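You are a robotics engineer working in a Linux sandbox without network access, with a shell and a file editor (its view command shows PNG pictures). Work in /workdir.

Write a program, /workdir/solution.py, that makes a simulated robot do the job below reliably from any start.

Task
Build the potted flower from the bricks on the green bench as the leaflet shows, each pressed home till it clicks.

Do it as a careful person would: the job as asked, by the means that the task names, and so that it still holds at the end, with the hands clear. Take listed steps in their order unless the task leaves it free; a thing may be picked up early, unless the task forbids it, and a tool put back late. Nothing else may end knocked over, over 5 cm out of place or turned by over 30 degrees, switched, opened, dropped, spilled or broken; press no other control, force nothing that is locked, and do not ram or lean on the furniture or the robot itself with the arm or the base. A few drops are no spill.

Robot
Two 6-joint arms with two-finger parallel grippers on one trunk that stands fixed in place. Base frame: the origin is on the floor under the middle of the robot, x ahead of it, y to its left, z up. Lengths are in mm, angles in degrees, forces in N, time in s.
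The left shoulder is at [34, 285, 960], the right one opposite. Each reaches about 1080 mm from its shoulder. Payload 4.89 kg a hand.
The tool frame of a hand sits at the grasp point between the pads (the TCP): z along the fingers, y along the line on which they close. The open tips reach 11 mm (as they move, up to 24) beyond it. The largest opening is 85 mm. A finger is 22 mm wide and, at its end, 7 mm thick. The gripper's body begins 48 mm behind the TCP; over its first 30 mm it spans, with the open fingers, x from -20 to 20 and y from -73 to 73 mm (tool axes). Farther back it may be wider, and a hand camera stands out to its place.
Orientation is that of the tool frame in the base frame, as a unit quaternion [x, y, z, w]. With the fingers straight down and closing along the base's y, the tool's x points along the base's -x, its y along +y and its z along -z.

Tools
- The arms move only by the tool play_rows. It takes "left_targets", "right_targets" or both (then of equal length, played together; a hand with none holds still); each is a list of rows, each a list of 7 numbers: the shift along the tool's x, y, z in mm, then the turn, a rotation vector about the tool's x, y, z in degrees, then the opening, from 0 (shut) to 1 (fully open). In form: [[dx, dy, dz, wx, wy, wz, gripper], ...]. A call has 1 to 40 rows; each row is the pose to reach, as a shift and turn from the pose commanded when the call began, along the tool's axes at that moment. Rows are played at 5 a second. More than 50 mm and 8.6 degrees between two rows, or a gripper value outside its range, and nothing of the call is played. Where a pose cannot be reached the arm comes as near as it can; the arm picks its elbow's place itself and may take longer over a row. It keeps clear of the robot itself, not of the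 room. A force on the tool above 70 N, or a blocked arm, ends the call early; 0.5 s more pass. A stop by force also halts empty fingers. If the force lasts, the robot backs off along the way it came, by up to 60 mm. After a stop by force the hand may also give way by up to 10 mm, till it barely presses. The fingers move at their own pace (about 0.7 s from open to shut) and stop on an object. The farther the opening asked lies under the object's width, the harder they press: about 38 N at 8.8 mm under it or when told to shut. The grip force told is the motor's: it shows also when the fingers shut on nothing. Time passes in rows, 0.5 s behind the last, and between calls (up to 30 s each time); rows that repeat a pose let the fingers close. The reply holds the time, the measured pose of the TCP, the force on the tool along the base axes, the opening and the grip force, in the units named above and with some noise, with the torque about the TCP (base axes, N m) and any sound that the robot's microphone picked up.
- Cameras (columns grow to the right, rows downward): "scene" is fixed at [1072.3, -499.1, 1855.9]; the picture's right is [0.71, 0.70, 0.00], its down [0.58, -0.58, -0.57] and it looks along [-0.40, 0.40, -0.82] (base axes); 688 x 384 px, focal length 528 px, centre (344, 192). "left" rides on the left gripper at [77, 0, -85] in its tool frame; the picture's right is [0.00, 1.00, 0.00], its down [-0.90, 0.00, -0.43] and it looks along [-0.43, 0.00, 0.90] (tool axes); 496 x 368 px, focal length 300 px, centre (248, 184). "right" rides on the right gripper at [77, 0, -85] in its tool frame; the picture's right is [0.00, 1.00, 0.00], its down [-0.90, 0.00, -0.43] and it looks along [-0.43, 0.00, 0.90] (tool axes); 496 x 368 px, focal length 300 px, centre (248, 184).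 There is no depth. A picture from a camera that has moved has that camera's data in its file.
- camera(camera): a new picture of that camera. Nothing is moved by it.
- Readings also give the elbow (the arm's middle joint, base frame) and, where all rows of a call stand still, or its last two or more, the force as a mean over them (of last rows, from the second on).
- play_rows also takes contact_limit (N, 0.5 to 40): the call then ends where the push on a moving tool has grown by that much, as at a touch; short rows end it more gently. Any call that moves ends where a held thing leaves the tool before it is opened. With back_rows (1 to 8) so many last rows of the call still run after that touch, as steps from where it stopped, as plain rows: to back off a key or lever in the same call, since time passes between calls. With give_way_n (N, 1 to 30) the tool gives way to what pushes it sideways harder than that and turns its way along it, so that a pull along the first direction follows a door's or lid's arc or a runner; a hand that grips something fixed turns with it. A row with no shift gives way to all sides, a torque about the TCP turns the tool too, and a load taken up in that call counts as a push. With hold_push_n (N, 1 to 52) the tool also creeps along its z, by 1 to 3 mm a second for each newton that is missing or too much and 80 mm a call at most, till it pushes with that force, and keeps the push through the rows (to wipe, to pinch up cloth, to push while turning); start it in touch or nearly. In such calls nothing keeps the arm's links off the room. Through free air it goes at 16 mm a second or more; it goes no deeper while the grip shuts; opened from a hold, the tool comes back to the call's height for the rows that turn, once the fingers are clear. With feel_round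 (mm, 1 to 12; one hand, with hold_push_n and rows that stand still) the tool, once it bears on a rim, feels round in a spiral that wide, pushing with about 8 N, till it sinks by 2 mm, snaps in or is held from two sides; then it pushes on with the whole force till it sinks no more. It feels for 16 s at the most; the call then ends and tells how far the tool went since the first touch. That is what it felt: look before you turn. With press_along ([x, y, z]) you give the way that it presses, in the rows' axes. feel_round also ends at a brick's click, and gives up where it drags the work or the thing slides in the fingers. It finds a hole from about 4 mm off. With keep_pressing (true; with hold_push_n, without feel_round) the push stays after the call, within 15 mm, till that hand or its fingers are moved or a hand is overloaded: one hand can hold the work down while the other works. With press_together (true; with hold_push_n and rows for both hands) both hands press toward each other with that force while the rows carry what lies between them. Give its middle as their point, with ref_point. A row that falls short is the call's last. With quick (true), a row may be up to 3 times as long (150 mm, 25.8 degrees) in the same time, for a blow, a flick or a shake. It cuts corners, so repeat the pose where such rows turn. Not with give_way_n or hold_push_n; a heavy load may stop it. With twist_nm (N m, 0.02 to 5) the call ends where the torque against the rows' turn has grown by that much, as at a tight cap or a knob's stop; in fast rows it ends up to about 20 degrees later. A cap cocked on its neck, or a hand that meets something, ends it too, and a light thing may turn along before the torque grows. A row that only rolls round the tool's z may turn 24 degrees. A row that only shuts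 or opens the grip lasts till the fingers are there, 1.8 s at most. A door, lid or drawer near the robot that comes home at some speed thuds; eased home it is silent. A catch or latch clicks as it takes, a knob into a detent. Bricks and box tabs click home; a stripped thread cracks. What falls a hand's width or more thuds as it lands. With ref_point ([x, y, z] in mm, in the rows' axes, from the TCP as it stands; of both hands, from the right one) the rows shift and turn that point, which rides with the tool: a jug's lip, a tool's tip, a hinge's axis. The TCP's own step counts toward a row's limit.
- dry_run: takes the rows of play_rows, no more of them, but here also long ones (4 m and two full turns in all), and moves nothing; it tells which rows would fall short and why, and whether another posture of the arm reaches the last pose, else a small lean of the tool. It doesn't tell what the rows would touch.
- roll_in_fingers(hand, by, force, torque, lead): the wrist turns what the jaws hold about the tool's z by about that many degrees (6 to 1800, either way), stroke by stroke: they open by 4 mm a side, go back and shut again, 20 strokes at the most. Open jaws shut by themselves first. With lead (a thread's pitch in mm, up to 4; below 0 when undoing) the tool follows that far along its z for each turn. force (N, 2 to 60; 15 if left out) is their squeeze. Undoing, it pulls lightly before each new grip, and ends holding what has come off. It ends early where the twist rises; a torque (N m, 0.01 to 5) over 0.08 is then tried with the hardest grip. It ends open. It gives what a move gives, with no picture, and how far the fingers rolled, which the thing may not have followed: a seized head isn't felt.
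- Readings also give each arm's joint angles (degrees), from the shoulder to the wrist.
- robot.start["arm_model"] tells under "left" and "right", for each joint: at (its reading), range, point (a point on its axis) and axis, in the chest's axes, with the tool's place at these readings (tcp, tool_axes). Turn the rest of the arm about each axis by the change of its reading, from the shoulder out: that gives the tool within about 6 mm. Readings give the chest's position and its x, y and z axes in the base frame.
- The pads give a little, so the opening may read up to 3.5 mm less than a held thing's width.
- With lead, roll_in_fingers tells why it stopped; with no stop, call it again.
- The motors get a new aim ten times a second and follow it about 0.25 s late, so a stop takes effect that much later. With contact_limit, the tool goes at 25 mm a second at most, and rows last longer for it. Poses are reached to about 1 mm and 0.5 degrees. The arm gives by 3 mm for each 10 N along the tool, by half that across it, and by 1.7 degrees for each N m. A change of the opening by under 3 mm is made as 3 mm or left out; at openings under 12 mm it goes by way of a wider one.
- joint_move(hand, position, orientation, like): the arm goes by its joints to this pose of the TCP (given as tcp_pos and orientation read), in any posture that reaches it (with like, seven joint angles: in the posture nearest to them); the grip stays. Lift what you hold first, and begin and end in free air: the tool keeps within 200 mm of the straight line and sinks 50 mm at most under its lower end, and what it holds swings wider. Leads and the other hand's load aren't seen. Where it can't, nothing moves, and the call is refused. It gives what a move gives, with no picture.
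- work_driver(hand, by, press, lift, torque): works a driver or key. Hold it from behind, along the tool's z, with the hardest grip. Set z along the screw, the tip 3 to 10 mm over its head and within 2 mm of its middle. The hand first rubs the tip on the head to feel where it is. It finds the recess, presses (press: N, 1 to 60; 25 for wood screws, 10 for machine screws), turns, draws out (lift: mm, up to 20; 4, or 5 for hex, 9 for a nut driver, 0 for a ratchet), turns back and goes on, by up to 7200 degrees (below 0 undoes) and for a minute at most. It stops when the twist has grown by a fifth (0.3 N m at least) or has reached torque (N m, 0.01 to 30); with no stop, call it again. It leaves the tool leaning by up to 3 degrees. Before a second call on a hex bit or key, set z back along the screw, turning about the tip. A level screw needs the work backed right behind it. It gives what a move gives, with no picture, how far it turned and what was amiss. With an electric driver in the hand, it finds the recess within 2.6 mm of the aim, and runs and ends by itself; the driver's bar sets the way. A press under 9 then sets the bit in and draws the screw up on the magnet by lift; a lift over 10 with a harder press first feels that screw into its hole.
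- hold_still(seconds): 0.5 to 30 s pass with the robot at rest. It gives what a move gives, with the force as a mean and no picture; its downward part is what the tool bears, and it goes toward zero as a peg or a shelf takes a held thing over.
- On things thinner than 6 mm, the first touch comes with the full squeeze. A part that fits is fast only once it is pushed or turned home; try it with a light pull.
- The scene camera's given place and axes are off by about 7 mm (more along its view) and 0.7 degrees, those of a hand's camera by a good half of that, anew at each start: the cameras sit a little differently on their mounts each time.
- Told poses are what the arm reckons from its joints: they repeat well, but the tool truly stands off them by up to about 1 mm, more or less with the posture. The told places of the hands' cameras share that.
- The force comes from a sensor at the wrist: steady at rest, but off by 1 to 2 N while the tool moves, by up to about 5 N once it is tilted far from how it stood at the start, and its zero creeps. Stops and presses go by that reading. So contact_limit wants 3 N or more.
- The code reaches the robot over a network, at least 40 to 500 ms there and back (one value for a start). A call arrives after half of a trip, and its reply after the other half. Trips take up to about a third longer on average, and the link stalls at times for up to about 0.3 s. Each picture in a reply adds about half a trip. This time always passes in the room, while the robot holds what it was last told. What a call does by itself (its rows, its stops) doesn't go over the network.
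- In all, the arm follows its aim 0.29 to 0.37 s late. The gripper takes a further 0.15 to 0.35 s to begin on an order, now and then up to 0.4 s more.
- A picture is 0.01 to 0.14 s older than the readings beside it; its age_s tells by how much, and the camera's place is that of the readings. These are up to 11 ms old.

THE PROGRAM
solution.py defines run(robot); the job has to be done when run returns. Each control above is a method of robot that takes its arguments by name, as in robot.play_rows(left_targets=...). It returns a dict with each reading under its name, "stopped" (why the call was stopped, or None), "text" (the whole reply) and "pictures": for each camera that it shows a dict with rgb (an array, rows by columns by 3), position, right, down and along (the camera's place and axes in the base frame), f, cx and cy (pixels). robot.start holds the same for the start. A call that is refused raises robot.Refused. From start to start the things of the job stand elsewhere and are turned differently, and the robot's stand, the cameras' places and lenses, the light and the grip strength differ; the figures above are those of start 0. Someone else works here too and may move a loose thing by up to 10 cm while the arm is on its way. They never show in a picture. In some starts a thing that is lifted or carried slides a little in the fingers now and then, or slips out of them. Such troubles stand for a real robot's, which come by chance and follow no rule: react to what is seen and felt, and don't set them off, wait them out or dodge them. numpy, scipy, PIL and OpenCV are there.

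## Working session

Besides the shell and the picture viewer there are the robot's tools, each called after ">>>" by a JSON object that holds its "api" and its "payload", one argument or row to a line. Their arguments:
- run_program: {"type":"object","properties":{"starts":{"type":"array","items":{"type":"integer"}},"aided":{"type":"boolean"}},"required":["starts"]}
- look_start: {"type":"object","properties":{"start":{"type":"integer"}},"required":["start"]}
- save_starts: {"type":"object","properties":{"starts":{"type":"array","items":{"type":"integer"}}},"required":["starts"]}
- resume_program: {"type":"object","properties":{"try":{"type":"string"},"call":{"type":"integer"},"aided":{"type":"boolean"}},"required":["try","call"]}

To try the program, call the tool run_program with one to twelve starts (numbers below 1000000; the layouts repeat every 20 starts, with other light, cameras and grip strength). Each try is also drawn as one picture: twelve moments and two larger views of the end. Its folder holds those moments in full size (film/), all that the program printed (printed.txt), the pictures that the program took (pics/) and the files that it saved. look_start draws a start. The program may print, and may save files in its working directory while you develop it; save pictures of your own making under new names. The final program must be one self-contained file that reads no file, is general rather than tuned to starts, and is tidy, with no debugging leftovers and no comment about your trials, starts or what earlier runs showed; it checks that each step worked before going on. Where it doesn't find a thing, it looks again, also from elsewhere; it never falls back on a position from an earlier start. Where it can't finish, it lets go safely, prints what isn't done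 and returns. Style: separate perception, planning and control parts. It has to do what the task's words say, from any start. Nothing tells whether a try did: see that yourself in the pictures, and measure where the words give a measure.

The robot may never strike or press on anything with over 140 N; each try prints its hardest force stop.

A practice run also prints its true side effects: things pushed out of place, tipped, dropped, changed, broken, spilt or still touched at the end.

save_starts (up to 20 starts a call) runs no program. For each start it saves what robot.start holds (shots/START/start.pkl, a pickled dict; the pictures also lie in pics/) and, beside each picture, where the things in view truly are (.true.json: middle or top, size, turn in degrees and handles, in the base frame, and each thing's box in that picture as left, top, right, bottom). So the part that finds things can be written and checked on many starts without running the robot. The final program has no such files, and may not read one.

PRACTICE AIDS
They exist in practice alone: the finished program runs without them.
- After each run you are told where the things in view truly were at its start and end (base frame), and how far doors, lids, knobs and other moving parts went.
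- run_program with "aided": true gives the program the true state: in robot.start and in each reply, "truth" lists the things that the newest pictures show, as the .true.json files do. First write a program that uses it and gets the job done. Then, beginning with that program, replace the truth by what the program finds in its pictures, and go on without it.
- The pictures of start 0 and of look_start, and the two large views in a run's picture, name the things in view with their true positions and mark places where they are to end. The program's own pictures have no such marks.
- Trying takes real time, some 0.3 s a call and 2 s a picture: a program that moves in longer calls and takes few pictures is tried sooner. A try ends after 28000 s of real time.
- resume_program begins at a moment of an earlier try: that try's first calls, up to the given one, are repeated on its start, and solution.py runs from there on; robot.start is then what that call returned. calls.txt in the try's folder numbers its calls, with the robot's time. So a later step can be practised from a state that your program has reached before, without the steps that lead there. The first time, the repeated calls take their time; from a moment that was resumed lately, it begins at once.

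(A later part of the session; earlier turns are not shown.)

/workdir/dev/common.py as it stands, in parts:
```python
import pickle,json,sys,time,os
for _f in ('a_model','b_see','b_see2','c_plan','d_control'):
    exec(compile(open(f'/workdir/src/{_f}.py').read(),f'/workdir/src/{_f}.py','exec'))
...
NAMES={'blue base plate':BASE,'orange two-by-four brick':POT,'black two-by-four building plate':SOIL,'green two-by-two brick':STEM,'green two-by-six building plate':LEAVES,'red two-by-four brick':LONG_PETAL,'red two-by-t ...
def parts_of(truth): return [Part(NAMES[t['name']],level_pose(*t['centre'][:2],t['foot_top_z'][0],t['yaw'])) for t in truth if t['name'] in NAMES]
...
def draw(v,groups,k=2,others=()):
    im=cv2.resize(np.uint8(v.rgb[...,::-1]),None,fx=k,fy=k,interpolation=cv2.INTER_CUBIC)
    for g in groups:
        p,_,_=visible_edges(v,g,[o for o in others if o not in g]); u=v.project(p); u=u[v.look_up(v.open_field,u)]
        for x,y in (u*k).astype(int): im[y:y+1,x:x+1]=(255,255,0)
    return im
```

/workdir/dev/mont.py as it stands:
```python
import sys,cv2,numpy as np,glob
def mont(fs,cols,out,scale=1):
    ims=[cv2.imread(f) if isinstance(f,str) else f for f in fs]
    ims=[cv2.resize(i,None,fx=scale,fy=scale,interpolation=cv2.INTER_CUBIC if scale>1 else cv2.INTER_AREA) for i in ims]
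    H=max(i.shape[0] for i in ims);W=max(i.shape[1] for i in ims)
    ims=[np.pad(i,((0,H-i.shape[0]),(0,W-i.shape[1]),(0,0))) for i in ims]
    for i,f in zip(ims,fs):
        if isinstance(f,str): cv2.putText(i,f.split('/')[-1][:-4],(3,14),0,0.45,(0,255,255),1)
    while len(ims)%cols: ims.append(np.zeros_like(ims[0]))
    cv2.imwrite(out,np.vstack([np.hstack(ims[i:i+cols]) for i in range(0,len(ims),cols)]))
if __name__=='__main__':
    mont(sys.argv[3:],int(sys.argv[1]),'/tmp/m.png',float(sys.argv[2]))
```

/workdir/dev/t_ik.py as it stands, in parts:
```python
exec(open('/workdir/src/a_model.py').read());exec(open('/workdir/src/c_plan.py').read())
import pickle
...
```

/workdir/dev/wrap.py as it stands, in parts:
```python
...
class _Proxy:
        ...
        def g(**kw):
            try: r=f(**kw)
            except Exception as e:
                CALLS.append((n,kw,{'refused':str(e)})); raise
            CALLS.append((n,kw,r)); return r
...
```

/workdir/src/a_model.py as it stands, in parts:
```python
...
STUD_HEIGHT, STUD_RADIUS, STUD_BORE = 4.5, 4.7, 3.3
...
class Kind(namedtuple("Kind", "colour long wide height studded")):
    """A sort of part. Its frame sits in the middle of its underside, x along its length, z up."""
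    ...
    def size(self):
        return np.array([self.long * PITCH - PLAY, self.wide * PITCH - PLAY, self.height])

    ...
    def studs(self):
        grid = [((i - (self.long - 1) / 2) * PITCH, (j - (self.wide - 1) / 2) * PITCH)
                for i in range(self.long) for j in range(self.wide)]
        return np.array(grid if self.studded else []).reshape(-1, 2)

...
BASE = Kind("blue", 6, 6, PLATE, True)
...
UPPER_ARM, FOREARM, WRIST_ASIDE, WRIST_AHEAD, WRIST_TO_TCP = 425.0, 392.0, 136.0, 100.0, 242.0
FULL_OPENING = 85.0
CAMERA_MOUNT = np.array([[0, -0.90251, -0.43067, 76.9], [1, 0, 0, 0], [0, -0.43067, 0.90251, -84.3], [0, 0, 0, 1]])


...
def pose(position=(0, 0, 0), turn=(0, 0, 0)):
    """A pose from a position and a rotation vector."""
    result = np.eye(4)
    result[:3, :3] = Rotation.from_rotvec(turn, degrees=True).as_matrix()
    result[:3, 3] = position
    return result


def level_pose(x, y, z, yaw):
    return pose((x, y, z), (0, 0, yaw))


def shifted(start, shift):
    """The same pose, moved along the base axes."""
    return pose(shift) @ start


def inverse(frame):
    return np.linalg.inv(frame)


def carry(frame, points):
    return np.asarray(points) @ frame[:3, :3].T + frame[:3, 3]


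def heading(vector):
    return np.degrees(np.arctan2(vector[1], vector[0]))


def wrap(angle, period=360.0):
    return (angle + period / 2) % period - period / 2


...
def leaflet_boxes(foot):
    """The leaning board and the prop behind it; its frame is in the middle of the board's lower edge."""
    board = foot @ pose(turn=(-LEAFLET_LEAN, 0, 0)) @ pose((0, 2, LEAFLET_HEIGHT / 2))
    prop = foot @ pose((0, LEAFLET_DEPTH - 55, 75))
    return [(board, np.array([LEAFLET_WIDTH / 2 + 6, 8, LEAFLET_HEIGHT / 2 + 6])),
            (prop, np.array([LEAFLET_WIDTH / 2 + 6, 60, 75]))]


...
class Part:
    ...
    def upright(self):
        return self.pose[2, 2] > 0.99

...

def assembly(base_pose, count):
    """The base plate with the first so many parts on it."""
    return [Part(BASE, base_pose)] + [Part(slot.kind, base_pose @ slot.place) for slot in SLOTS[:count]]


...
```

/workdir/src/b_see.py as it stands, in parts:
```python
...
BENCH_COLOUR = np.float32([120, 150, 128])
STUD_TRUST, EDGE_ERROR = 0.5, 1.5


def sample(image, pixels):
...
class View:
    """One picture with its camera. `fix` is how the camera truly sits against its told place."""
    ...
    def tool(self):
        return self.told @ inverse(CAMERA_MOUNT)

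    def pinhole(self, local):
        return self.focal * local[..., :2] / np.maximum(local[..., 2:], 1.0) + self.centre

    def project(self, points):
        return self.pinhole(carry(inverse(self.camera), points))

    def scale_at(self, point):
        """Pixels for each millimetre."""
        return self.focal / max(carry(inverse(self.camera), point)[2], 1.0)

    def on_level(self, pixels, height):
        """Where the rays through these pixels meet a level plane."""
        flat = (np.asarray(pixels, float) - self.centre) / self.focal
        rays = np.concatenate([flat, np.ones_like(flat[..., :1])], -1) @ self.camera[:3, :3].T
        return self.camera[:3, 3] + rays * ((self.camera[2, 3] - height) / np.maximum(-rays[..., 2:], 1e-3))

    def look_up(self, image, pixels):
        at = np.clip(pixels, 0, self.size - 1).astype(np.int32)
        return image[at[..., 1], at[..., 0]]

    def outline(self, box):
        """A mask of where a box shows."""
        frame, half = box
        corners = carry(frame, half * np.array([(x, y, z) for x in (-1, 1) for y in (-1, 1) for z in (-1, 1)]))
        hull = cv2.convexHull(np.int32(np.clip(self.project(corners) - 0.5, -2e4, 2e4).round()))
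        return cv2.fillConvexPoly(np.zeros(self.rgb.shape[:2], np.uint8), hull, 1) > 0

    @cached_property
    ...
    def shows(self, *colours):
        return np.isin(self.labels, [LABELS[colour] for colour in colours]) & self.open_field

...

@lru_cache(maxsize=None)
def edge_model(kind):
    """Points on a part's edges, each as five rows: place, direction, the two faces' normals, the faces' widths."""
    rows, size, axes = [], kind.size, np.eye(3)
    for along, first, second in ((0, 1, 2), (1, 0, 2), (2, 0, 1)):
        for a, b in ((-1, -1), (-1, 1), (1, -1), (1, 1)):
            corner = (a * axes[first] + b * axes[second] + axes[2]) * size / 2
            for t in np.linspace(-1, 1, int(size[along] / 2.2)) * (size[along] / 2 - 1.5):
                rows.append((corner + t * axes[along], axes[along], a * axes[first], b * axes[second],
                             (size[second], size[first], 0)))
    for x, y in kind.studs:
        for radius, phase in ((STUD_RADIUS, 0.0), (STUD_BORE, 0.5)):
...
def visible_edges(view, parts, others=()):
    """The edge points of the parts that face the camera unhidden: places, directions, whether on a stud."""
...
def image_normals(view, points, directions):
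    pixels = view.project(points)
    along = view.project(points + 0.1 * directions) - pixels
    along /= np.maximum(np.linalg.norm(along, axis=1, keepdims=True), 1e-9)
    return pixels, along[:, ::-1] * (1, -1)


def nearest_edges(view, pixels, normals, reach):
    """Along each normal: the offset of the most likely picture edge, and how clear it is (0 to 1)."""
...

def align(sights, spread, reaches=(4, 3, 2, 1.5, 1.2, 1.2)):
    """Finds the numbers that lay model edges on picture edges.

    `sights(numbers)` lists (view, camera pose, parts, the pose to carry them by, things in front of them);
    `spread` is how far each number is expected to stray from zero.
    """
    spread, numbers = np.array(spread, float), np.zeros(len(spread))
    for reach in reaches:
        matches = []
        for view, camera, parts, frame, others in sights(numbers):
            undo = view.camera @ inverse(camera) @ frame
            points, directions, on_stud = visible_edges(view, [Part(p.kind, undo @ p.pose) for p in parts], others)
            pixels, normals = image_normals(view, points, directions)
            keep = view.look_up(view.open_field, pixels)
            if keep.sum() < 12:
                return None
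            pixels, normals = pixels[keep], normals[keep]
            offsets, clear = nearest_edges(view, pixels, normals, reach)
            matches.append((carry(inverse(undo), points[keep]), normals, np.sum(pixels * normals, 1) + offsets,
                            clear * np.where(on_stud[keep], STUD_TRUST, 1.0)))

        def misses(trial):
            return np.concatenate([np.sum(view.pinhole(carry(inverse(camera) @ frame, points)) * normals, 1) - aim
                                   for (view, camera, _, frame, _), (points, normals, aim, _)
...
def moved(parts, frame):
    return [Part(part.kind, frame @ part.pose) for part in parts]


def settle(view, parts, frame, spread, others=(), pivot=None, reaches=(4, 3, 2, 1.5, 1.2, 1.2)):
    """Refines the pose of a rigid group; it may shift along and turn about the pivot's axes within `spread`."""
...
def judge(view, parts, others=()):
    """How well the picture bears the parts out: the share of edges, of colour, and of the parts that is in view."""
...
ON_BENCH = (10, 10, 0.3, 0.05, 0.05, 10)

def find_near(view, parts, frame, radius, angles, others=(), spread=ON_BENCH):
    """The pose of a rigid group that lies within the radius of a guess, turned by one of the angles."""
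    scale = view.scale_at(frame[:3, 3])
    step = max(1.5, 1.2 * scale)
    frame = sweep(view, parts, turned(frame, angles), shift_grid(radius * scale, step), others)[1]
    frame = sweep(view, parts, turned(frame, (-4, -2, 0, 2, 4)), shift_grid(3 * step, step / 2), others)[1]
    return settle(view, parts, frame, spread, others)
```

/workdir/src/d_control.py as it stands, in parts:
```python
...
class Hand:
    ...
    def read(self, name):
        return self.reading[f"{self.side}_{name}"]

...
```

```bash
cd /workdir; python3 - <<'E'
s=open('src/b_see.py').read()
s=s.replace('''    def outline(self, box):
        """A mask of where a box shows."""
        frame, half = box
        corners = carry(frame, half * np.array([(x, y, z) for x in (-1, 1) for y in (-1, 1) for z in (-1, 1)]))
        hull = cv2.convexHull(np.int32(np.clip(self.project(corners) - 0.5, -2e4, 2e4).round()))
        return cv2.fillConvexPoly(np.zeros(self.rgb.shape[:2], np.uint8), hull, 1) > 0
''','''    def cover(self, solids):
        """A mask of where convex solids show, each given by its corners."""
        mask = np.zeros(self.rgb.shape[:2], np.uint8)
        for corners in solids:
            if carry(inverse(self.camera), corners)[:, 2].max() > 10:
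                hull = cv2.convexHull(np.int32(np.clip(self.project(corners) - 0.5, -1e4, 1e4) * 8))
                cv2.fillConvexPoly(mask, hull, 1, shift=3)
        return mask > 0

    def silhouette(self, parts):
        return self.cover(carry(part.pose, solid) for part in parts for solid in solid_model(part.kind))
''')
s=s.replace('''@lru_cache(maxsize=None)
def edge_model(kind):''','''@lru_cache(maxsize=None)
def solid_model(kind):
    """The corners of a part's body and of each of its studs."""
    angles = np.arange(8) * np.pi / 4
    stud = np.array([(STUD_RADIUS * np.cos(a), STUD_RADIUS * np.sin(a), z)
                     for a in angles for z in (kind.height, kind.top)])
    return [(CORNERS + (0, 0, 1)) * kind.size / 2] + [stud + (x, y, 0) for x, y in kind.studs]


@lru_cache(maxsize=None)
def edge_model(kind):''')
s=s.replace('''            keep = view.look_up(view.open_field, pixels)
            if keep.sum() < 12:
                return None''','''            keep = view.look_up(view.open_field, pixels) & (~on_stud | (reach <= 4))
            if keep.sum() < 12:
                return None''')
s=s.replace('''def find_near(view, parts, frame, radius, angles, others=(), spread=ON_BENCH):''','''def find_near(view, parts, frame, radius, angles, others=(), spread=ON_BENCH):''')
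s=s.replace('''    return settle(view, parts, frame, spread, others)''','''    loose_height = spread[2] > 2
    return settle(view, parts, frame, spread, others, reaches=(7, 5, 5) * loose_height + FINE_REACHES)''')
s=s.replace("reaches=(4, 3, 2, 1.5, 1.2, 1.2)","reaches=FINE_REACHES")
s=s.replace("STUD_TRUST, EDGE_ERROR = 0.5, 1.5\n","STUD_TRUST, EDGE_ERROR = 0.5, 1.5\nFINE_REACHES = (4, 3, 2, 1.5, 1.2, 1.2)\n")
open('src/b_see.py','w').write(s)
s=open('src/a_model.py').read()
s=s.replace('''FULL_OPENING = 85.0
''','''FULL_OPENING = 85.0
CORNERS = np.array([(x, y, z) for x in (-1, 1) for y in (-1, 1) for z in (-1, 1)])
''')
s=s.replace('''def assembly(base_pose, count):''','''def resting(kind, turn, spot, yaw):
    """A part that lies on a level top, its middle over the spot, after a turn from upright."""
    part = Part(kind, level_pose(0, 0, 0, yaw) @ pose(turn=turn))
    frame, half = part.box
    lowest = carry(frame, CORNERS * half)[:, 2].min()
    return Part(kind, shifted(part.pose, np.asarray(spot) - (*part.middle[:2], lowest)))


def assembly(base_pose, count):''')
open('src/a_model.py','w').write(s)
E
cat > src/b_see3.py <<'E'


UPRIGHT, UPSIDE_DOWN, ON_SIDE, ON_END = (0, 0, 0), (180, 0, 0), (90, 0, 0), (0, 90, 0)


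def grown(mask, pixels):
    return cv2.dilate(np.uint8(mask), cv2.getStructuringElement(cv2.MORPH_ELLIPSE, (2 * pixels + 1,) * 2)) > 0


def colour_mask(view, colour):
    mask = view.shows(colour, "grey") if colour in ("black", "white") else view.shows(colour)
    mask = cv2.morphologyEx(np.uint8(mask), cv2.MORPH_OPEN, np.ones((2, 2), np.uint8), anchor=(0, 0))
    return cv2.morphologyEx(mask, cv2.MORPH_CLOSE, np.ones((5, 5), np.uint8)) > 0


def blobs(view, mask, level, least=250, most=16000):
    """The mask's patches of a likely size (in square mm) that lie beside some bench."""
    count, numbers, stats, middles = cv2.connectedComponentsWithStats(np.uint8(mask))
    for number in range(1, count):
        spot = view.on_level(middles[number], level)
        if stats[number, 4] > 60 and least < stats[number, 4] / view.scale_at(spot) ** 2 < most:
            blob = numbers == number
            rim = grown(blob, 7) & ~grown(blob, 3) & view.open_field
            if rim.any() and view.shows("bench")[rim].mean() > 0.2:
                yield blob


def overlap(view, part, blob, free):
    """The share of the part's silhouette that the blob fills, and of the blob near it that the silhouette covers."""
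    shape = view.silhouette([part])
    near = grown(shape, int(6 * view.scale_at(part.middle)) + 2)
    common = (shape & blob).sum()
    return common / max((shape & free).sum(), 1), common / max((near & blob).sum(), 1)


def fit_blob(view, blob, free, kind, turn, bench, others):
    """The best way for a part to lie in a blob: (merit, part)."""
    height = resting(kind, turn, (0, 0, bench), 0).middle[2]
    flat = np.float32(view.on_level(np.argwhere(blob)[:, ::-1] + 0.5, height)[:, :2])
    middle, sides, _ = cv2.minAreaRect(flat)
    guess = resting(kind, turn, (*middle, bench), 0)
    period = 360 if turn in (ON_SIDE, ON_END) else 90 if kind.long == kind.wide else 180
    whole = not (grown(blob, 3) & ~free).any()
    radius = max(6, (np.hypot(*sides) - np.hypot(*kind.size[:2])) / 2) if whole else kind.size[0] / 2
    pivot = pose(guess.middle)
    group = [Part(kind, inverse(pivot) @ guess.pose)]
    part = moved(group, find_near(view, group, pivot, min(radius, 50), np.arange(0, period, 7.5), others))[0]
    match = judge(view, [part], others)
    return (match.edges, *overlap(view, part, blob, free), match.seen), part
E
sed -i "s/'b_see2',/'b_see2','b_see3',/" dev/common.py
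cat > dev/t_cal.py <<'E'
exec(open('/workdir/dev/common.py').read())
for s in (0,17):
    L=pickle.load(open(f'/workdir/runs/008_start{s}/log.pkl','rb'))
    E=[e for e in L if e['tag'] in('calib',)]+[e for e in L if e['tag']=='survey2'][:2]
    V=[View(e['pic'],opening=85) for e in E]
    b=[p for p in parts_of(E[0]['truth']) if p.kind==BASE][0]
    G=[Part(BASE,np.eye(4))]
    t=time.time()
    F=[find_near(v,G,b.pose,15,range(-6,7,3),spread=(10,10,6,1,1,10)) for v in V]
    print(time.time()-t,[round(judge(v,moved(G,f)).edges,2) for v,f in zip(V,F)])
    from scipy.optimize import least_squares
    cor=np.array([(x,y,6.4) for x in(-48,48) for y in(-48,48)])
    def res(x):
        return np.concatenate([(v.pinhole(carry(inverse(v.told@pose(x[:3],x[3:6]))@level_pose(x[6],x[7],740,x[8]),cor))-v.project(carry(f,cor))).ravel() for v,f in zip(V,F)]+[x[:3]/4,x[3:6]/0.4])
    r=least_squares(res,[0]*6+[*b.pose[:2,3],heading(b.pose[:3,0])]);x0=r.x;print(x0,np.abs(r.fun).max())
    def sights(n):
        x=x0+n; return [(v,v.told@pose(x[:3],x[3:6]),G,level_pose(x[6],x[7],740,x[8]),()) for v in V]
    x=x0+align(sights,[5,5,5,1,1,1,10,10,10],(2,1.5,1.2,1.2));print('joint',x, b.pose[:2,3],heading(b.pose[:3,0]))
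    fix=pose(x[:3],x[3:6]);pickle.dump(fix,open(f'/tmp/fix{s}.pkl','wb'))
    V=[View(e['pic'],fix,85) for e in E]
    for v in V:
        f=settle(v,G,level_pose(x[6],x[7],740,x[8]),(10,10,6,1,1,10));print(f[:3,3],Rotation.from_matrix(f[:3,:3]).as_euler('xyz',degrees=True),np.array(judge(v,moved(G,f))))
E
cat > dev/t_det.py <<'E'
exec(open('/workdir/dev/common.py').read())
KINDS=list(NAMES.values())
for s,lf in ((0,(526,227,740,0)),(17,(598,173,740,-1.4))):
    L=pickle.load(open(f'/workdir/runs/008_start{s}/log.pkl','rb'));fix=pickle.load(open(f'/tmp/fix{s}.pkl','rb'))
    for e in [e for e in L if e['tag'] in('survey','survey2')][::3]:
        v=View(e['pic'],fix,85);T=parts_of(e['truth']);t=time.time()
        free=v.open_field&~v.cover(carry(f,CORNERS*h) for f,h in leaflet_boxes(level_pose(*lf))[:1])
        for c in {k.colour for k in KINDS}:
            for b in blobs(v,colour_mask(v,c)&free,750):
                o=''
                for k in KINDS:
                    if k.colour==c:
                        m,p=fit_blob(v,b,free,k,UPRIGHT,740,())
                        q=min([x for x in T if x.kind==k],key=lambda x:np.linalg.norm(x.middle-p.middle),default=None)
                        err=q and np.linalg.norm(q.middle-p.middle)
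                        o+=f' | {k} {np.array(m)} '+(f'OK {err:.1f} {wrap(heading(q.pose[:3,0])-heading(p.pose[:3,0]),90):.0f}' if q and err<6 else '--')
                print(o)
        print('   ',len(T),round(time.time()-t,1))
E
cd dev; python3 t_cal.py; python3 t_det.py
```

```text
0.5133342742919922 [np.float32(0.89), np.float32(0.87), np.float32(0.94), np.float32(0.9), np.float32(0.83), np.float32(0.88)]
[ -2.71   3.52  -3.28   0.03  -0.07  -0.18 597.48 -28.25 171.11] 0.8787701435998196
joint [ -2.45   3.88  -3.31   0.14  -0.15  -0.18 597.46 -28.29 171.1 ] [598. -29.] 171.0
[597.47 -28.01 739.99] [ -0.3    0.14 171.09] [0.89 1.   1.  ]
[597.56 -28.4  739.91] [ -0.01   0.01 171.08] [0.88 1.   1.  ]
[597.43 -28.18 739.83] [ -0.1    0.06 171.09] [0.94 1.   1.  ]
[597.44 -28.33 740.01] [ -0.15  -0.02 171.11] [0.91 1.   1.  ]
[601.44 -28.87 735.67] [ -0.01  -0.16 170.95] [0.8 1.  1. ]
[597.64 -28.32 739.57] [ -0.09  -0.01 171.04] [0.88 1.   1.  ]
0.4327738285064697 [np.float32(0.87), np.float32(0.88), np.float32(0.91), np.float32(0.87), np.float32(0.81), np.float32(0.88)]
[  1.85   1.    -3.15   0.1   -0.17  -0.28 629.64 -95.63 175.18] 0.7886318603403922
joint [  2.37   1.27  -3.36   0.18  -0.31  -0.53 629.63 -95.63 175.37] [629. -96.] 175.0
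[629.94 -95.5  740.28] [ -0.19   0.06 175.38] [0.88 1.   1.  ]
[629.59 -95.69 739.94] [  0.32  -0.08 175.32] [0.88 1.   1.  ]
[629.69 -95.57 739.89] [  0.03   0.39 175.31] [0.91 1.   1.  ]
[629.51 -95.7  740.23] [ -0.17  -0.13 175.43] [0.88 0.95 1.  ]
[630.67 -95.81 738.61] [  0.09  -0.31 175.36] [0.81 1.   1.  ]
[629.84 -95.57 739.72] [ -0.03  -0.05 175.3 ] [0.87 1.   1.  ]
 | black 2x4 plate [0.83 0.82 1.   1.  ] OK 1.0 0
 | black 2x4 plate [0.79 0.8  1.   1.  ] OK 1.0 1
 | yellow 2x2 brick [0.89 0.95 0.94 1.  ] OK 0.8 -0
 | yellow 2x2 brick [0.34 1.   0.53 0.92] --
 | green 2x2 brick [0.63 0.92 0.72 1.  ] -- | green 2x6 plate [0.94 0.97 0.98 1.  ] OK 1.2 -0
 | green 2x2 brick [0.85 0.92 0.98 1.  ] OK 1.5 0 | green 2x6 plate [0.34 0.33 0.95 1.  ] --
 | green 2x2 brick [0.85 0.88 0.99 1.  ] OK 0.9 -0 | green 2x6 plate [0.28 0.36 0.92 1.  ] --
 | blue 6x6 plate [0.84 0.96 0.98 1.  ] OK 1.7 -0
 | red 2x4 brick [0.45 0.43 1.   1.  ] -- | red 2x2 brick [0.91 0.82 1.   1.  ] OK 1.0 1
 | red 2x4 brick [0.78 0.8  1.   1.  ] OK 1.8 -0 | red 2x2 brick [0.69 0.84 0.79 1.  ] --
 | red 2x4 brick [0.76 0.79 1.   1.  ] OK 1.5 -0 | red 2x2 brick [0.61 0.85 0.79 1.  ] --
 | red 2x4 brick [0.41 0.45 1.   1.  ] -- | red 2x2 brick [0.7  0.69 1.   1.  ] OK 1.6 -2
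 | white 2x2 tile [0.54 0.73 0.83 1.  ] --
 | orange 2x4 brick [0.83 0.93 0.96 1.  ] OK 1.2 -1
 | orange 2x4 brick [0.78 0.92 0.99 0.71] OK 1.9 0
 | orange 2x4 brick [0.85 0.89 0.98 1.  ] OK 1.3 0
    16 1.2
 | black 2x4 plate [0.9  0.89 1.   1.  ] OK 0.4 0
 | black 2x4 plate [0.81 0.83 1.   1.  ] OK 0.4 1
 | yellow 2x2 brick [0.33 0.87 0.65 1.  ] --
 | yellow 2x2 brick [0.89 0.94 0.97 1.  ] OK 0.4 -0
 | green 2x2 brick [0.64 0.92 0.7  1.  ] -- | green 2x6 plate [0.95 0.97 0.98 1.  ] OK 1.0 -0
 | green 2x2 brick [0.92 0.94 0.97 1.  ] OK 0.7 0 | green 2x6 plate [0.36 0.37 0.95 1.  ] --
 | green 2x2 brick [0.75 0.79 0.98 1.  ] OK 0.6 -1 | green 2x6 plate [0.32 0.39 0.94 1.  ] --
 | blue 6x6 plate [0.8  0.95 0.99 1.  ] OK 0.7 -0
 | red 2x4 brick [0.44 0.47 1.   1.  ] -- | red 2x2 brick [0.91 0.84 1.   1.  ] OK 0.7 1
 | red 2x4 brick [0.83 0.86 1.   0.53] OK 2.1 -0 | red 2x2 brick [0.75 0.9  0.83 0.67] --
 | red 2x4 brick [0.95 0.72 1.   0.17] OK 1.5 -0 | red 2x2 brick [0.48 0.82 0.65 0.18] --
 | orange 2x4 brick [0.88 0.94 0.98 0.92] OK 0.5 -1
 | orange 2x4 brick [0.84 0.9  0.99 1.  ] OK 1.2 0
    16 1.1
 | black 2x4 plate [0.15 0.12 0.98 1.  ] --
 | yellow 2x2 brick [0.39 0.93 0.57 1.  ] --
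 | red 2x4 brick [0.93 0.93 1.   0.75] OK 1.4 -0 | red 2x2 brick [0.82 0.92 0.87 0.86] --
 | red 2x4 brick [0.98 0.95 0.97 1.  ] OK 0.9 -0 | red 2x2 brick [0.82 0.97 0.8  1.  ] --
 | red 2x4 brick [0.49 0.51 0.99 1.  ] -- | red 2x2 brick [0.98 0.91 1.   1.  ] OK 1.2 1
 | white 2x2 tile [0.83 0.92 0.9  1.  ] OK 1.3 0
 | white 2x2 tile [0.17 0.21 0.84 1.  ] --
    16 0.6
 | black 2x4 plate [0.79 0.81 1.   1.  ] OK 0.9 0
 | black 2x4 plate [0.67 0.79 1.   1.  ] OK 0.7 -0
 | yellow 2x2 brick [0.75 0.93 0.95 1.  ] OK 0.3 -1
 | green 2x2 brick [0.92 0.89 0.99 1.  ] OK 1.3 0 | green 2x6 plate [0.42 0.37 0.98 1.  ] --
 | green 2x2 brick [0.56 0.9  0.73 1.  ] -- | green 2x6 plate [0.84 0.93 0.99 1.  ] OK 1.4 -0
 | green 2x2 brick [0.7  0.85 0.98 1.  ] OK 0.9 4 | green 2x6 plate [0.36 0.48 0.92 1.  ] --
 | blue 6x6 plate [0.78 0.96 0.98 1.  ] OK 0.2 -0
 | red 2x4 brick [0.41 0.45 1.   1.  ] -- | red 2x2 brick [0.82 0.81 1.   1.  ] OK 1.1 2
 | red 2x4 brick [0.77 0.81 1.   1.  ] OK 0.9 0 | red 2x2 brick [0.65 0.88 0.79 1.  ] --
 | red 2x4 brick [0.73 0.74 1.   1.  ] OK 1.3 -2 | red 2x2 brick [0.68 0.81 0.79 1.  ] --
 | red 2x4 brick [0.46 0.56 1.   0.62] -- | red 2x2 brick [0.56 0.72 1.   0.74] OK 0.9 7
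 | white 2x2 tile [0.71 0.95 0.96 1.  ] OK 0.7 -0
 | white 2x2 tile [0.76 0.56 0.7  1.  ] --
 | orange 2x4 brick [0.86 0.98 0.97 1.  ] OK 1.1 0
 | orange 2x4 brick [0.82 0.96 0.94 1.  ] OK 0.5 0
 | orange 2x4 brick [0.76 0.94 0.95 1.  ] OK 0.9 0
 | orange 2x4 brick [0.71 0.89 0.96 1.  ] OK 0.4 -1
    16 1.1
 | black 2x4 plate [0.86 0.85 1.   1.  ] OK 1.5 -0
 | black 2x4 plate [0.8  0.84 1.   0.9 ] OK 0.6 -0
 | yellow 2x2 brick [0.61 0.73 0.97 0.16] OK 4.2 -27
 | yellow 2x2 brick [0.33 0.97 0.74 0.53] --
 | green 2x2 brick [0.88 0.92 1.   1.  ] OK 1.1 0 | green 2x6 plate [0.34 0.4  0.96 1.  ] --
 | green 2x2 brick [0.63 0.88 0.73 1.  ] -- | green 2x6 plate [0.95 0.96 0.98 1.  ] OK 0.9 -0
 | blue 6x6 plate [0.8  0.96 0.98 1.  ] OK 0.8 -0
 | red 2x4 brick [0.42 0.46 1.   1.  ] -- | red 2x2 brick [0.87 0.85 1.   1.  ] OK 0.7 0
 | red 2x4 brick [0.76 0.86 1.   0.35] OK 1.4 -1 | red 2x2 brick [0.63 0.83 0.81 0.48] --
 | white 2x2 tile [0.91 0.94 0.97 0.93] OK 0.2 -0
 | orange 2x4 brick [0.9  0.99 0.98 1.  ] OK 0.8 0
 | orange 2x4 brick [0.83 0.95 0.97 1.  ] OK 0.0 0
 | orange 2x4 brick [0.81 0.95 0.97 1.  ] OK 1.5 1
 | orange 2x4 brick [0.88 0.85 0.94 0.14] OK 2.6 -3
    16 0.9
 | yellow 2x2 brick [0.8  0.79 0.55 0.17] --
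 | yellow 2x2 brick [0.32 0.92 0.68 0.93] --
 | green 2x2 brick [0.93 0.94 0.97 1.  ] OK 1.1 -0 | green 2x6 plate [0.37 0.4  0.95 1.  ] --
 | red 2x4 brick [0.88 0.95 0.98 0.91] OK 1.0 -0 | red 2x2 brick [0.8  0.98 0.8  1.  ] --
 | red 2x4 brick [0.86 0.88 1.   1.  ] OK 0.3 -0 | red 2x2 brick [0.81 0.89 0.83 1.  ] --
 | red 2x4 brick [0.4  0.47 1.   1.  ] -- | red 2x2 brick [0.77 0.84 1.   1.  ] OK 0.8 1
 | orange 2x4 brick [0.95 0.98 0.94 1.  ] OK 0.7 -0
    16 0.7
```

```bash
cd /workdir; cat > dev/t_held.py <<'E'
exec(open('/workdir/dev/common.py').read())
def nums(a,b): d=inverse(a)@b; return np.r_[d[:3,3],Rotation.from_matrix(d[:3,:3]).as_rotvec(degrees=True)]
ims=[]
for s in (0,17):
    L=pickle.load(open(f'/workdir/runs/008_start{s}/log.pkl','rb'));fix=pickle.load(open(f'/tmp/fix{s}.pkl','rb'))
    for e in [e for e in L if e['tag']=='place'][:15 if s==0 else 7]:
        k=Kind(*e['kind']);v=View(e['pic'],fix,e['reading']['right_width']);T=parts_of(e['truth']);t=time.time()
        G=[Part(k,np.eye(4))];f0=v.tool@e['held'];piv=v.tool@pose((0,0,carry(e['held'],(0,0,k.height/2))[2]))
        o=''
        for sp in ((3,1,.3,.3,.3,.5),(5,3,5,2,6,1)):
            f=settle(v,G,f0,sp,pivot=piv); o+=f'{nums(piv,f@inverse(f0)@piv)} {judge(v,moved(G,f)).edges:.2f} '
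        h=moved(G,f)
        b=[p for p in T if p.kind==BASE][0];A=assembly(np.eye(4),e['built'])
        for sp in (ON_BENCH,(10,10,5,1,1,10)):
            f=settle(v,A,b.pose,sp,h); o+=f'\n        {nums(b.pose,f)} {judge(v,moved(A,f),h).edges:.2f} '
        print(s,k,o,round(time.time()-t,1))
        if e['built'] in(1,5,6,8,10,11,14) and s==0: ims.append(draw(v,[h,moved(A,f)],2,h)[100:736,150:850])
mont(ims,4,'/tmp/m.png',0.7)
E
cd dev; python3 t_held.py
```

```text
0 orange 2x4 brick [ 0.06 -0.24  0.03 -0.02  0.02 -0.02] 0.92 [ 0.04 -0.22  0.1  -0.19  0.03 -0.06] 0.91 
        [ 0.57 -0.54 -0.02 -0.    0.    0.08] 0.92 
        [ 0.57 -0.52 -0.01 -0.15  0.01  0.09] 0.92  0.1
0 orange 2x4 brick [ 0.24 -0.11  0.06 -0.   -0.03  0.08] 0.82 [ 0.06 -0.11  0.35 -0.02 -0.43  0.16] 0.84 
        [ 0.16 -0.28 -0.07 -0.   -0.    0.32] 0.88 
        [ 0.17 -0.49 -0.34 -0.43 -0.06  0.33] 0.88  0.1
0 orange 2x4 brick [-0.96 -0.3   0.05 -0.05  0.02  0.05] 0.88 [-1.11 -0.28  0.25 -0.25  0.37 -0.04] 0.89 
        [ 0.56 -0.71 -0.02 -0.    0.    0.19] 0.91 
        [ 0.54 -0.73 -0.02 -0.18  0.1   0.2 ] 0.91  0.1
0 orange 2x4 brick [ 0.5  -0.31  0.08 -0.01  0.02 -0.05] 0.84 [ 0.26 -0.27  0.53 -0.24  0.2  -0.16] 0.87 
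        [-0.21 -0.81  0.05 -0.   -0.    0.08] 0.89 
        [-0.16 -0.84  0.04 -0.17 -0.2   0.15] 0.88  0.1
0 black 2x4 plate [ 0.57 -0.15  0.07  0.02  0.05 -0.08] 0.81 [ 0.14 -0.04  0.84  0.19  0.14 -0.06] 0.86 
        [-0.08 -0.13 -0.1  -0.01 -0.01  0.16] 0.87 
        [ 0.03 -0.28 -0.2  -0.25 -0.29  0.22] 0.88  0.2
0 black 2x4 plate [-0.47 -0.15  0.02 -0.03  0.    0.12] 0.81 [-1.05 -0.04  0.93 -0.36 -0.56  0.03] 0.85 
        [ 0.   -0.7  -0.03 -0.   -0.   -0.06] 0.80 
        [ 0.05 -0.74 -0.1  -0.04 -0.09 -0.03] 0.80  0.2
0 green 2x2 brick [ 0.33 -0.16  0.01 -0.01 -0.01  0.02] 0.88 [ 0.24 -0.19  0.09 -0.21 -0.31  0.1 ] 0.89 
        [ 0.39 -0.38 -0.07 -0.   -0.01 -0.04] 0.79 
        [ 0.47 -0.4  -0.38 -0.15 -0.42 -0.09] 0.77  0.2
0 green 2x6 plate [-0.49 -0.19  0.03 -0.01 -0.01  0.04] 0.89 [-0.66 -0.22  0.36 -0.31 -0.48  0.03] 0.89 
        [ 0.01 -0.6  -0.07 -0.   -0.    0.21] 0.84 
        [-0.   -0.62 -0.29 -0.09 -0.15  0.21] 0.84  0.2
0 green 2x2 brick [-0.27 -0.29  0.04 -0.01 -0.    0.01] 0.78 [-0.68 -0.31  0.72 -0.28 -0.2   0.07] 0.79 
        [ 0.46 -0.87 -0.07 -0.01 -0.   -0.25] 0.86 
        [ 0.47 -0.92 -0.27 -0.1  -0.07 -0.27] 0.86  0.2
0 red 2x4 brick [-0.32 -0.22 -0.03 -0.02 -0.08 -0.11] 0.89 [-0.36 -0.21 -0.08 -0.35 -0.61 -0.12] 0.90 
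        [ 0.1  -0.71 -0.06 -0.01 -0.   -0.17] 0.85 
        [ 0.08 -0.76 -0.31 -0.11 -0.05 -0.19] 0.85  0.2
0 yellow 2x2 brick [ 0.81 -0.29  0.05 -0.01  0.02  0.02] 0.84 [ 0.56 -0.28  0.58 -0.13  0.38 -0.02] 0.89 
        [ 0.76 -0.33 -0.1  -0.02 -0.    0.15] 0.85 
        [ 0.72 -0.46 -0.53 -0.2  -0.06  0.1 ] 0.86  0.3
0 red 2x2 brick [ 0.16 -0.28  0.05 -0.   -0.02 -0.02] 0.86 [-0.2  -0.21  0.57 -0.03 -0.32 -0.03] 0.88 
        [ 0.15 -0.81 -0.05 -0.02 -0.01  0.62] 0.83 
        [ 0.25 -0.98 -0.46 -0.28 -0.14  0.53] 0.85  0.3
0 red 2x2 brick [-0.47 -0.22  0.03 -0.02 -0.01  0.01] 0.90 [-0.68 -0.22  0.24 -0.15  1.09 -0.1 ] 0.85 
        [ 0.18 -0.41  0.1  -0.01 -0.02  0.09] 0.83 
        [ 0.37 -0.52 -0.19 -0.13 -0.35  0.17] 0.83  0.3
0 red 2x4 brick [-0.3  -0.19  0.02 -0.01 -0.04  0.09] 0.90 [-0.4  -0.19  0.17 -0.11 -0.35  0.13] 0.91 
        [ 0.52 -0.34 -0.06 -0.01 -0.01  0.44] 0.82 
        [ 0.6  -0.4  -0.53 -0.09 -0.25  0.42] 0.84  0.3
0 white 2x2 tile [-0.83 -0.11  0.04 -0.    0.03  0.01] 0.97 [-1.22 -0.13  0.63  0.11  0.09 -0.03] 0.97 
        [ 0.49 -0.39 -0.04 -0.01 -0.02  0.21] 0.81 
        [ 0.6  -0.46 -0.66 -0.1  -0.3   0.19] 0.84  0.4
17 orange 2x4 brick [-0.04  0.12 -0.06  0.01 -0.02 -0.15] 0.85 [ 0.04  0.12 -0.26 -0.02 -0.3  -0.22] 0.84 
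        [-0.56 -0.11  0.12  0.   -0.    0.36] 0.89 
        [-0.51 -0.18  0.41 -0.05  0.06  0.4 ] 0.88  0.1
17 orange 2x4 brick [-0.03  0.16  0.06 -0.03 -0.02  0.09] 0.82 [-0.17  0.14  0.27 -0.18 -0.21  0.14] 0.80 
        [ 0.05  0.05 -0.02 -0.   -0.    0.1 ] 0.86 
        [ 0.05 -0.06  0.22 -0.57 -0.1   0.14] 0.86  0.1
17 orange 2x4 brick [-0.53  0.1   0.01  0.02 -0.01 -0.02] 0.77 [-0.71  0.03  0.03  0.44 -0.78  0.01] 0.79 
        [-0.04 -0.18 -0.05  0.   -0.    0.05] 0.90 
        [ 0.01 -0.14 -0.36  0.33 -0.09  0.13] 0.89  0.1
17 orange 2x4 brick [-0.22 -0.09 -0.02 -0.   -0.03 -0.02] 0.84 [-0.17 -0.09 -0.15  0.03 -0.62 -0.03] 0.84 
        [-0.49  0.37  0.13 -0.    0.    0.3 ] 0.84 
        [-0.47  0.35  0.52 -0.05  0.35  0.3 ] 0.85  0.1
17 black 2x4 plate [-0.96  0.2   0.06  0.04  0.02 -0.13] 0.80 [-1.57  0.31  0.93  0.4  -0.49 -0.05] 0.80 
        [-0.38  0.12  0.06  0.    0.    0.  ] 0.81 
        [-0.39  0.17  0.02  0.16  0.24 -0.03] 0.79  0.2
17 black 2x4 plate [-0.62  0.36  0.03  0.02 -0.01 -0.06] 0.75 [-1.7   0.24  1.39  0.59 -0.78 -0.19] 0.78 
        [-0.16  0.04  0.08  0.   -0.    0.17] 0.78 
        [-0.12  0.2   0.33  0.23 -0.09  0.2 ] 0.78  0.2
17 green 2x2 brick [-0.96 -0.04 -0.03 -0.02  0.01  0.07] 0.86 [-0.61  0.06 -0.4  -0.25 -1.12  0.15] 0.83 
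        [-0.62 -0.25  0.03  0.   -0.   -0.36] 0.78 
        [-0.54 -0.23 -0.14  0.16 -0.61 -0.37] 0.78  0.2
```

View /tmp/m.png

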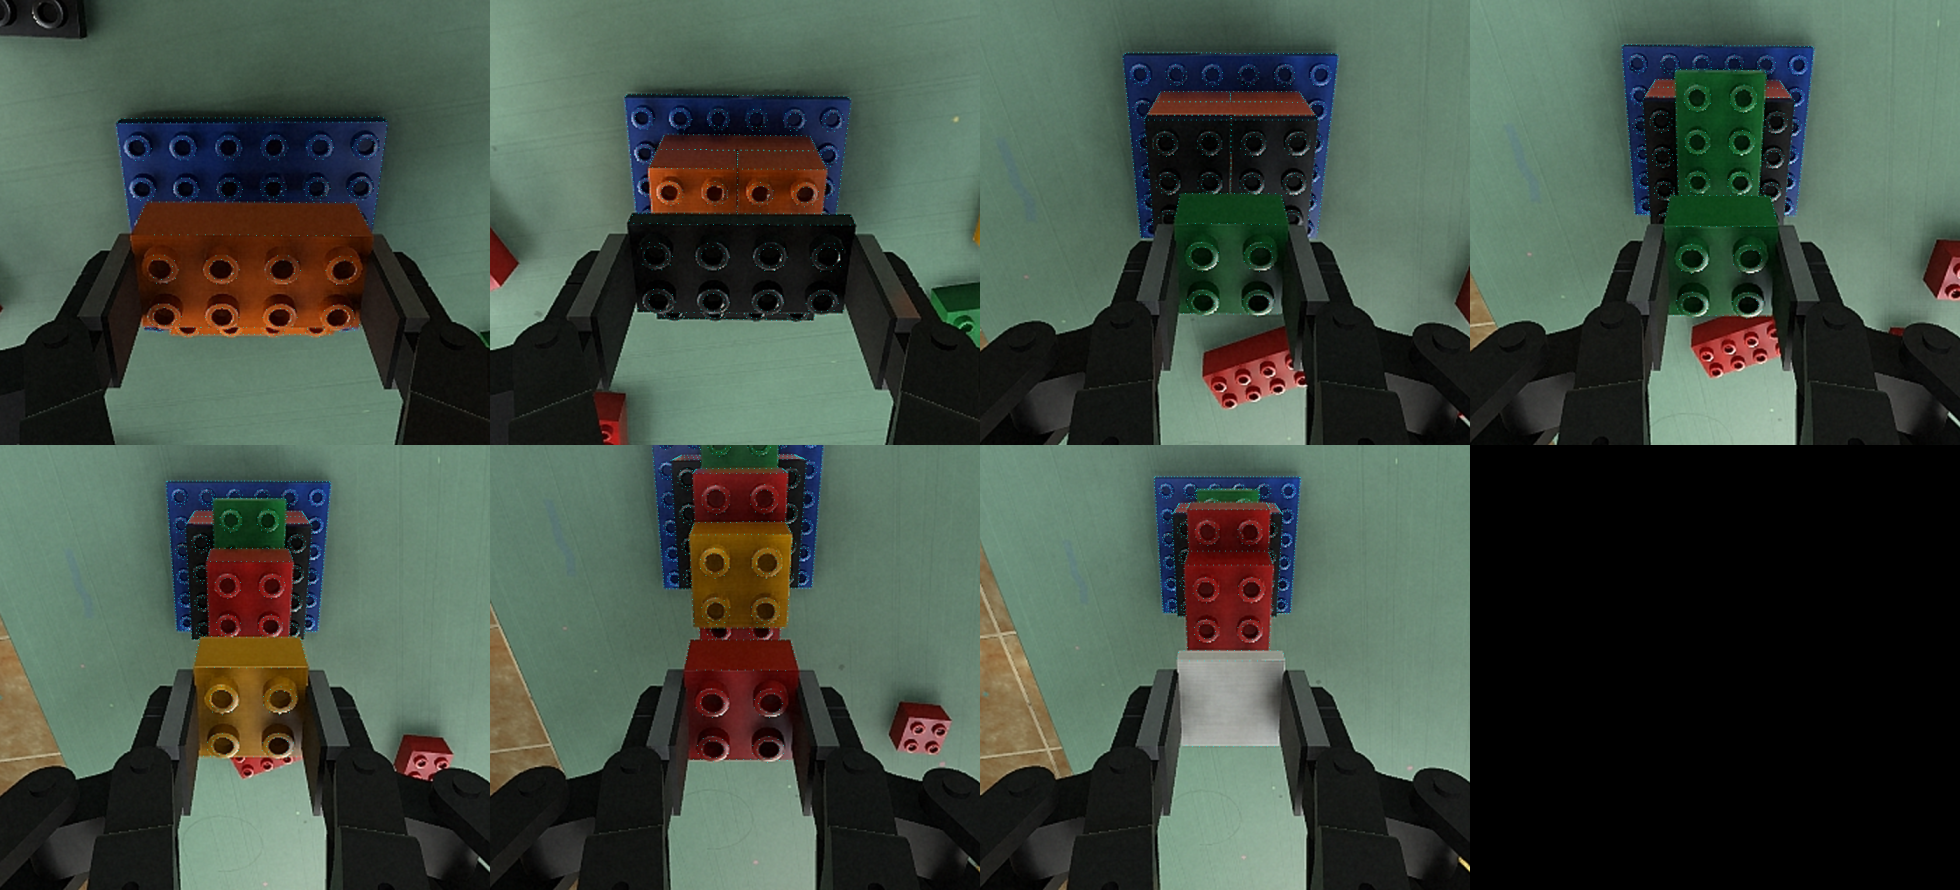

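```bash
cd /workdir; cat > dev/t_dims.py <<'E'
exec(open('/workdir/dev/common.py').read())
from scipy.optimize import least_squares
D=[]
for s in (0,17):
    L=pickle.load(open(f'/workdir/runs/008_start{s}/log.pkl','rb'));fix=pickle.load(open(f'/tmp/fix{s}.pkl','rb'))
    for e in [e for e in L if e['tag']=='place'][:15 if s==0 else 7]:
        k=Kind(*e['kind']);v=View(e['pic'],fix,e['reading']['right_width'])
        G=[Part(k,np.eye(4))];f=settle(v,G,v.tool@e['held'],(5,3,5,2,6,1));D.append((s,v,k,f))
    for e in [e for e in L if e['tag']=='calib']:
        v=View(e['pic'],fix,85);b=[p for p in parts_of(e['truth']) if p.kind==BASE][0]
        D.append((s,v,BASE,settle(v,[Part(BASE,np.eye(4))],b.pose,(5,5,5,1,1,2))))
def shape(k,P,st,g):
    P=P.copy();c=(P[:,:2]//16)*16+8;r=np.linalg.norm(P[:,:2]-c,axis=1);o=st&(r>4);i=st&(r<4)
    P[st,2]+=g[0];P[o,:2]+=(P[o,:2]-c[o])/r[o,None]*g[1];P[i,:2]+=(P[i,:2]-c[i])/r[i,None]*g[2]
    b=~st;side=(np.abs(np.abs(P[:,:2])-k.size[:2]/2)<1e-3)&b[:,None];P[:,:2]+=side*np.sign(P[:,:2])*g[3]
    P[b&(P[:,2]<1e-3),2]+=g[4]
    return P
for name,sel in (('s0',lambda d:d[0]==0),('s17',lambda d:d[0]==17),('bricks',lambda d:d[2].height>10),('plates',lambda d:d[2].height<10 and d[2]!=BASE),('base',lambda d:d[2]==BASE)):
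    E=[d for d in D if sel(d)];g=np.zeros(5);X=np.zeros((len(E),6))
    for it in range(5):
        A=np.zeros((5,5));B=np.zeros(5);keep=[]
        for n,(s,v,k,f) in enumerate(E):
            F=f@pose(X[n,:3],X[n,3:]);P,dr,st=visible_edges(v,[Part(k,F)]);Pl=carry(inverse(F),P)
            u,nn=image_normals(v,carry(F,shape(k,Pl,st,g)),dr);ok=v.look_up(v.open_field,u);Pl,st,u,nn=Pl[ok],st[ok],u[ok],nn[ok]
            off,cl=nearest_edges(v,u,nn,1.5);aim=(u*nn).sum(1)+off
            m=lambda z:(v.project(carry(f@pose(X[n,:3]+z[5:8],X[n,3:]+z[8:]),shape(k,Pl,st,g+z[:5])))*nn).sum(1)-aim
            r=m(np.zeros(11));J=np.stack([(m(1e-3*e)-r)/1e-3 for e in np.eye(11)],1);w=cl/(1+(r/.6)**2)**2
            H=J.T@(w[:,None]*J);b=J.T@(w*r);Hi=np.linalg.inv(H[5:,5:]+np.eye(6)*.1)
            A+=H[:5,:5]-H[:5,5:]@Hi@H[5:,:5];B+=b[:5]-H[:5,5:]@Hi@b[5:];keep.append((H,b,Hi))
        dg=-np.linalg.solve(A+np.eye(5)*.01,B);g+=dg
        for n,(H,b,Hi) in enumerate(keep): X[n]-=Hi@(b[5:]+H[5:,:5]@dg)
    print(name,'stud h,r,bore,side,bottom',g,'mean shift',X.mean(0))
E
cd dev; python3 t_dims.py
```

```text
s0 stud h,r,bore,side,bottom [-0.29 -0.09 -0.39 -0.17  0.12] mean shift [ 0.11  0.02  0.91  0.14 -0.02  0.02]
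s17 stud h,r,bore,side,bottom [-0.3  -0.04 -0.52 -0.2   0.18] mean shift [ 0.1   0.09  1.02  0.06  0.   -0.03]
bricks stud h,r,bore,side,bottom [-0.22 -0.05 -0.38 -0.13  0.05] mean shift [ 0.14  0.06  0.77  0.16 -0.01  0.01]
plates stud h,r,bore,side,bottom [-0.33 -0.03 -0.29 -0.1   0.24] mean shift [-0.03  0.06  0.89  0.16  0.15 -0.08]
base stud h,r,bore,side,bottom [-0.36 -0.1  -0.48 -0.2   1.6 ] mean shift [-0.04 -0.02  0.78  0.05 -0.06  0.  ]
```

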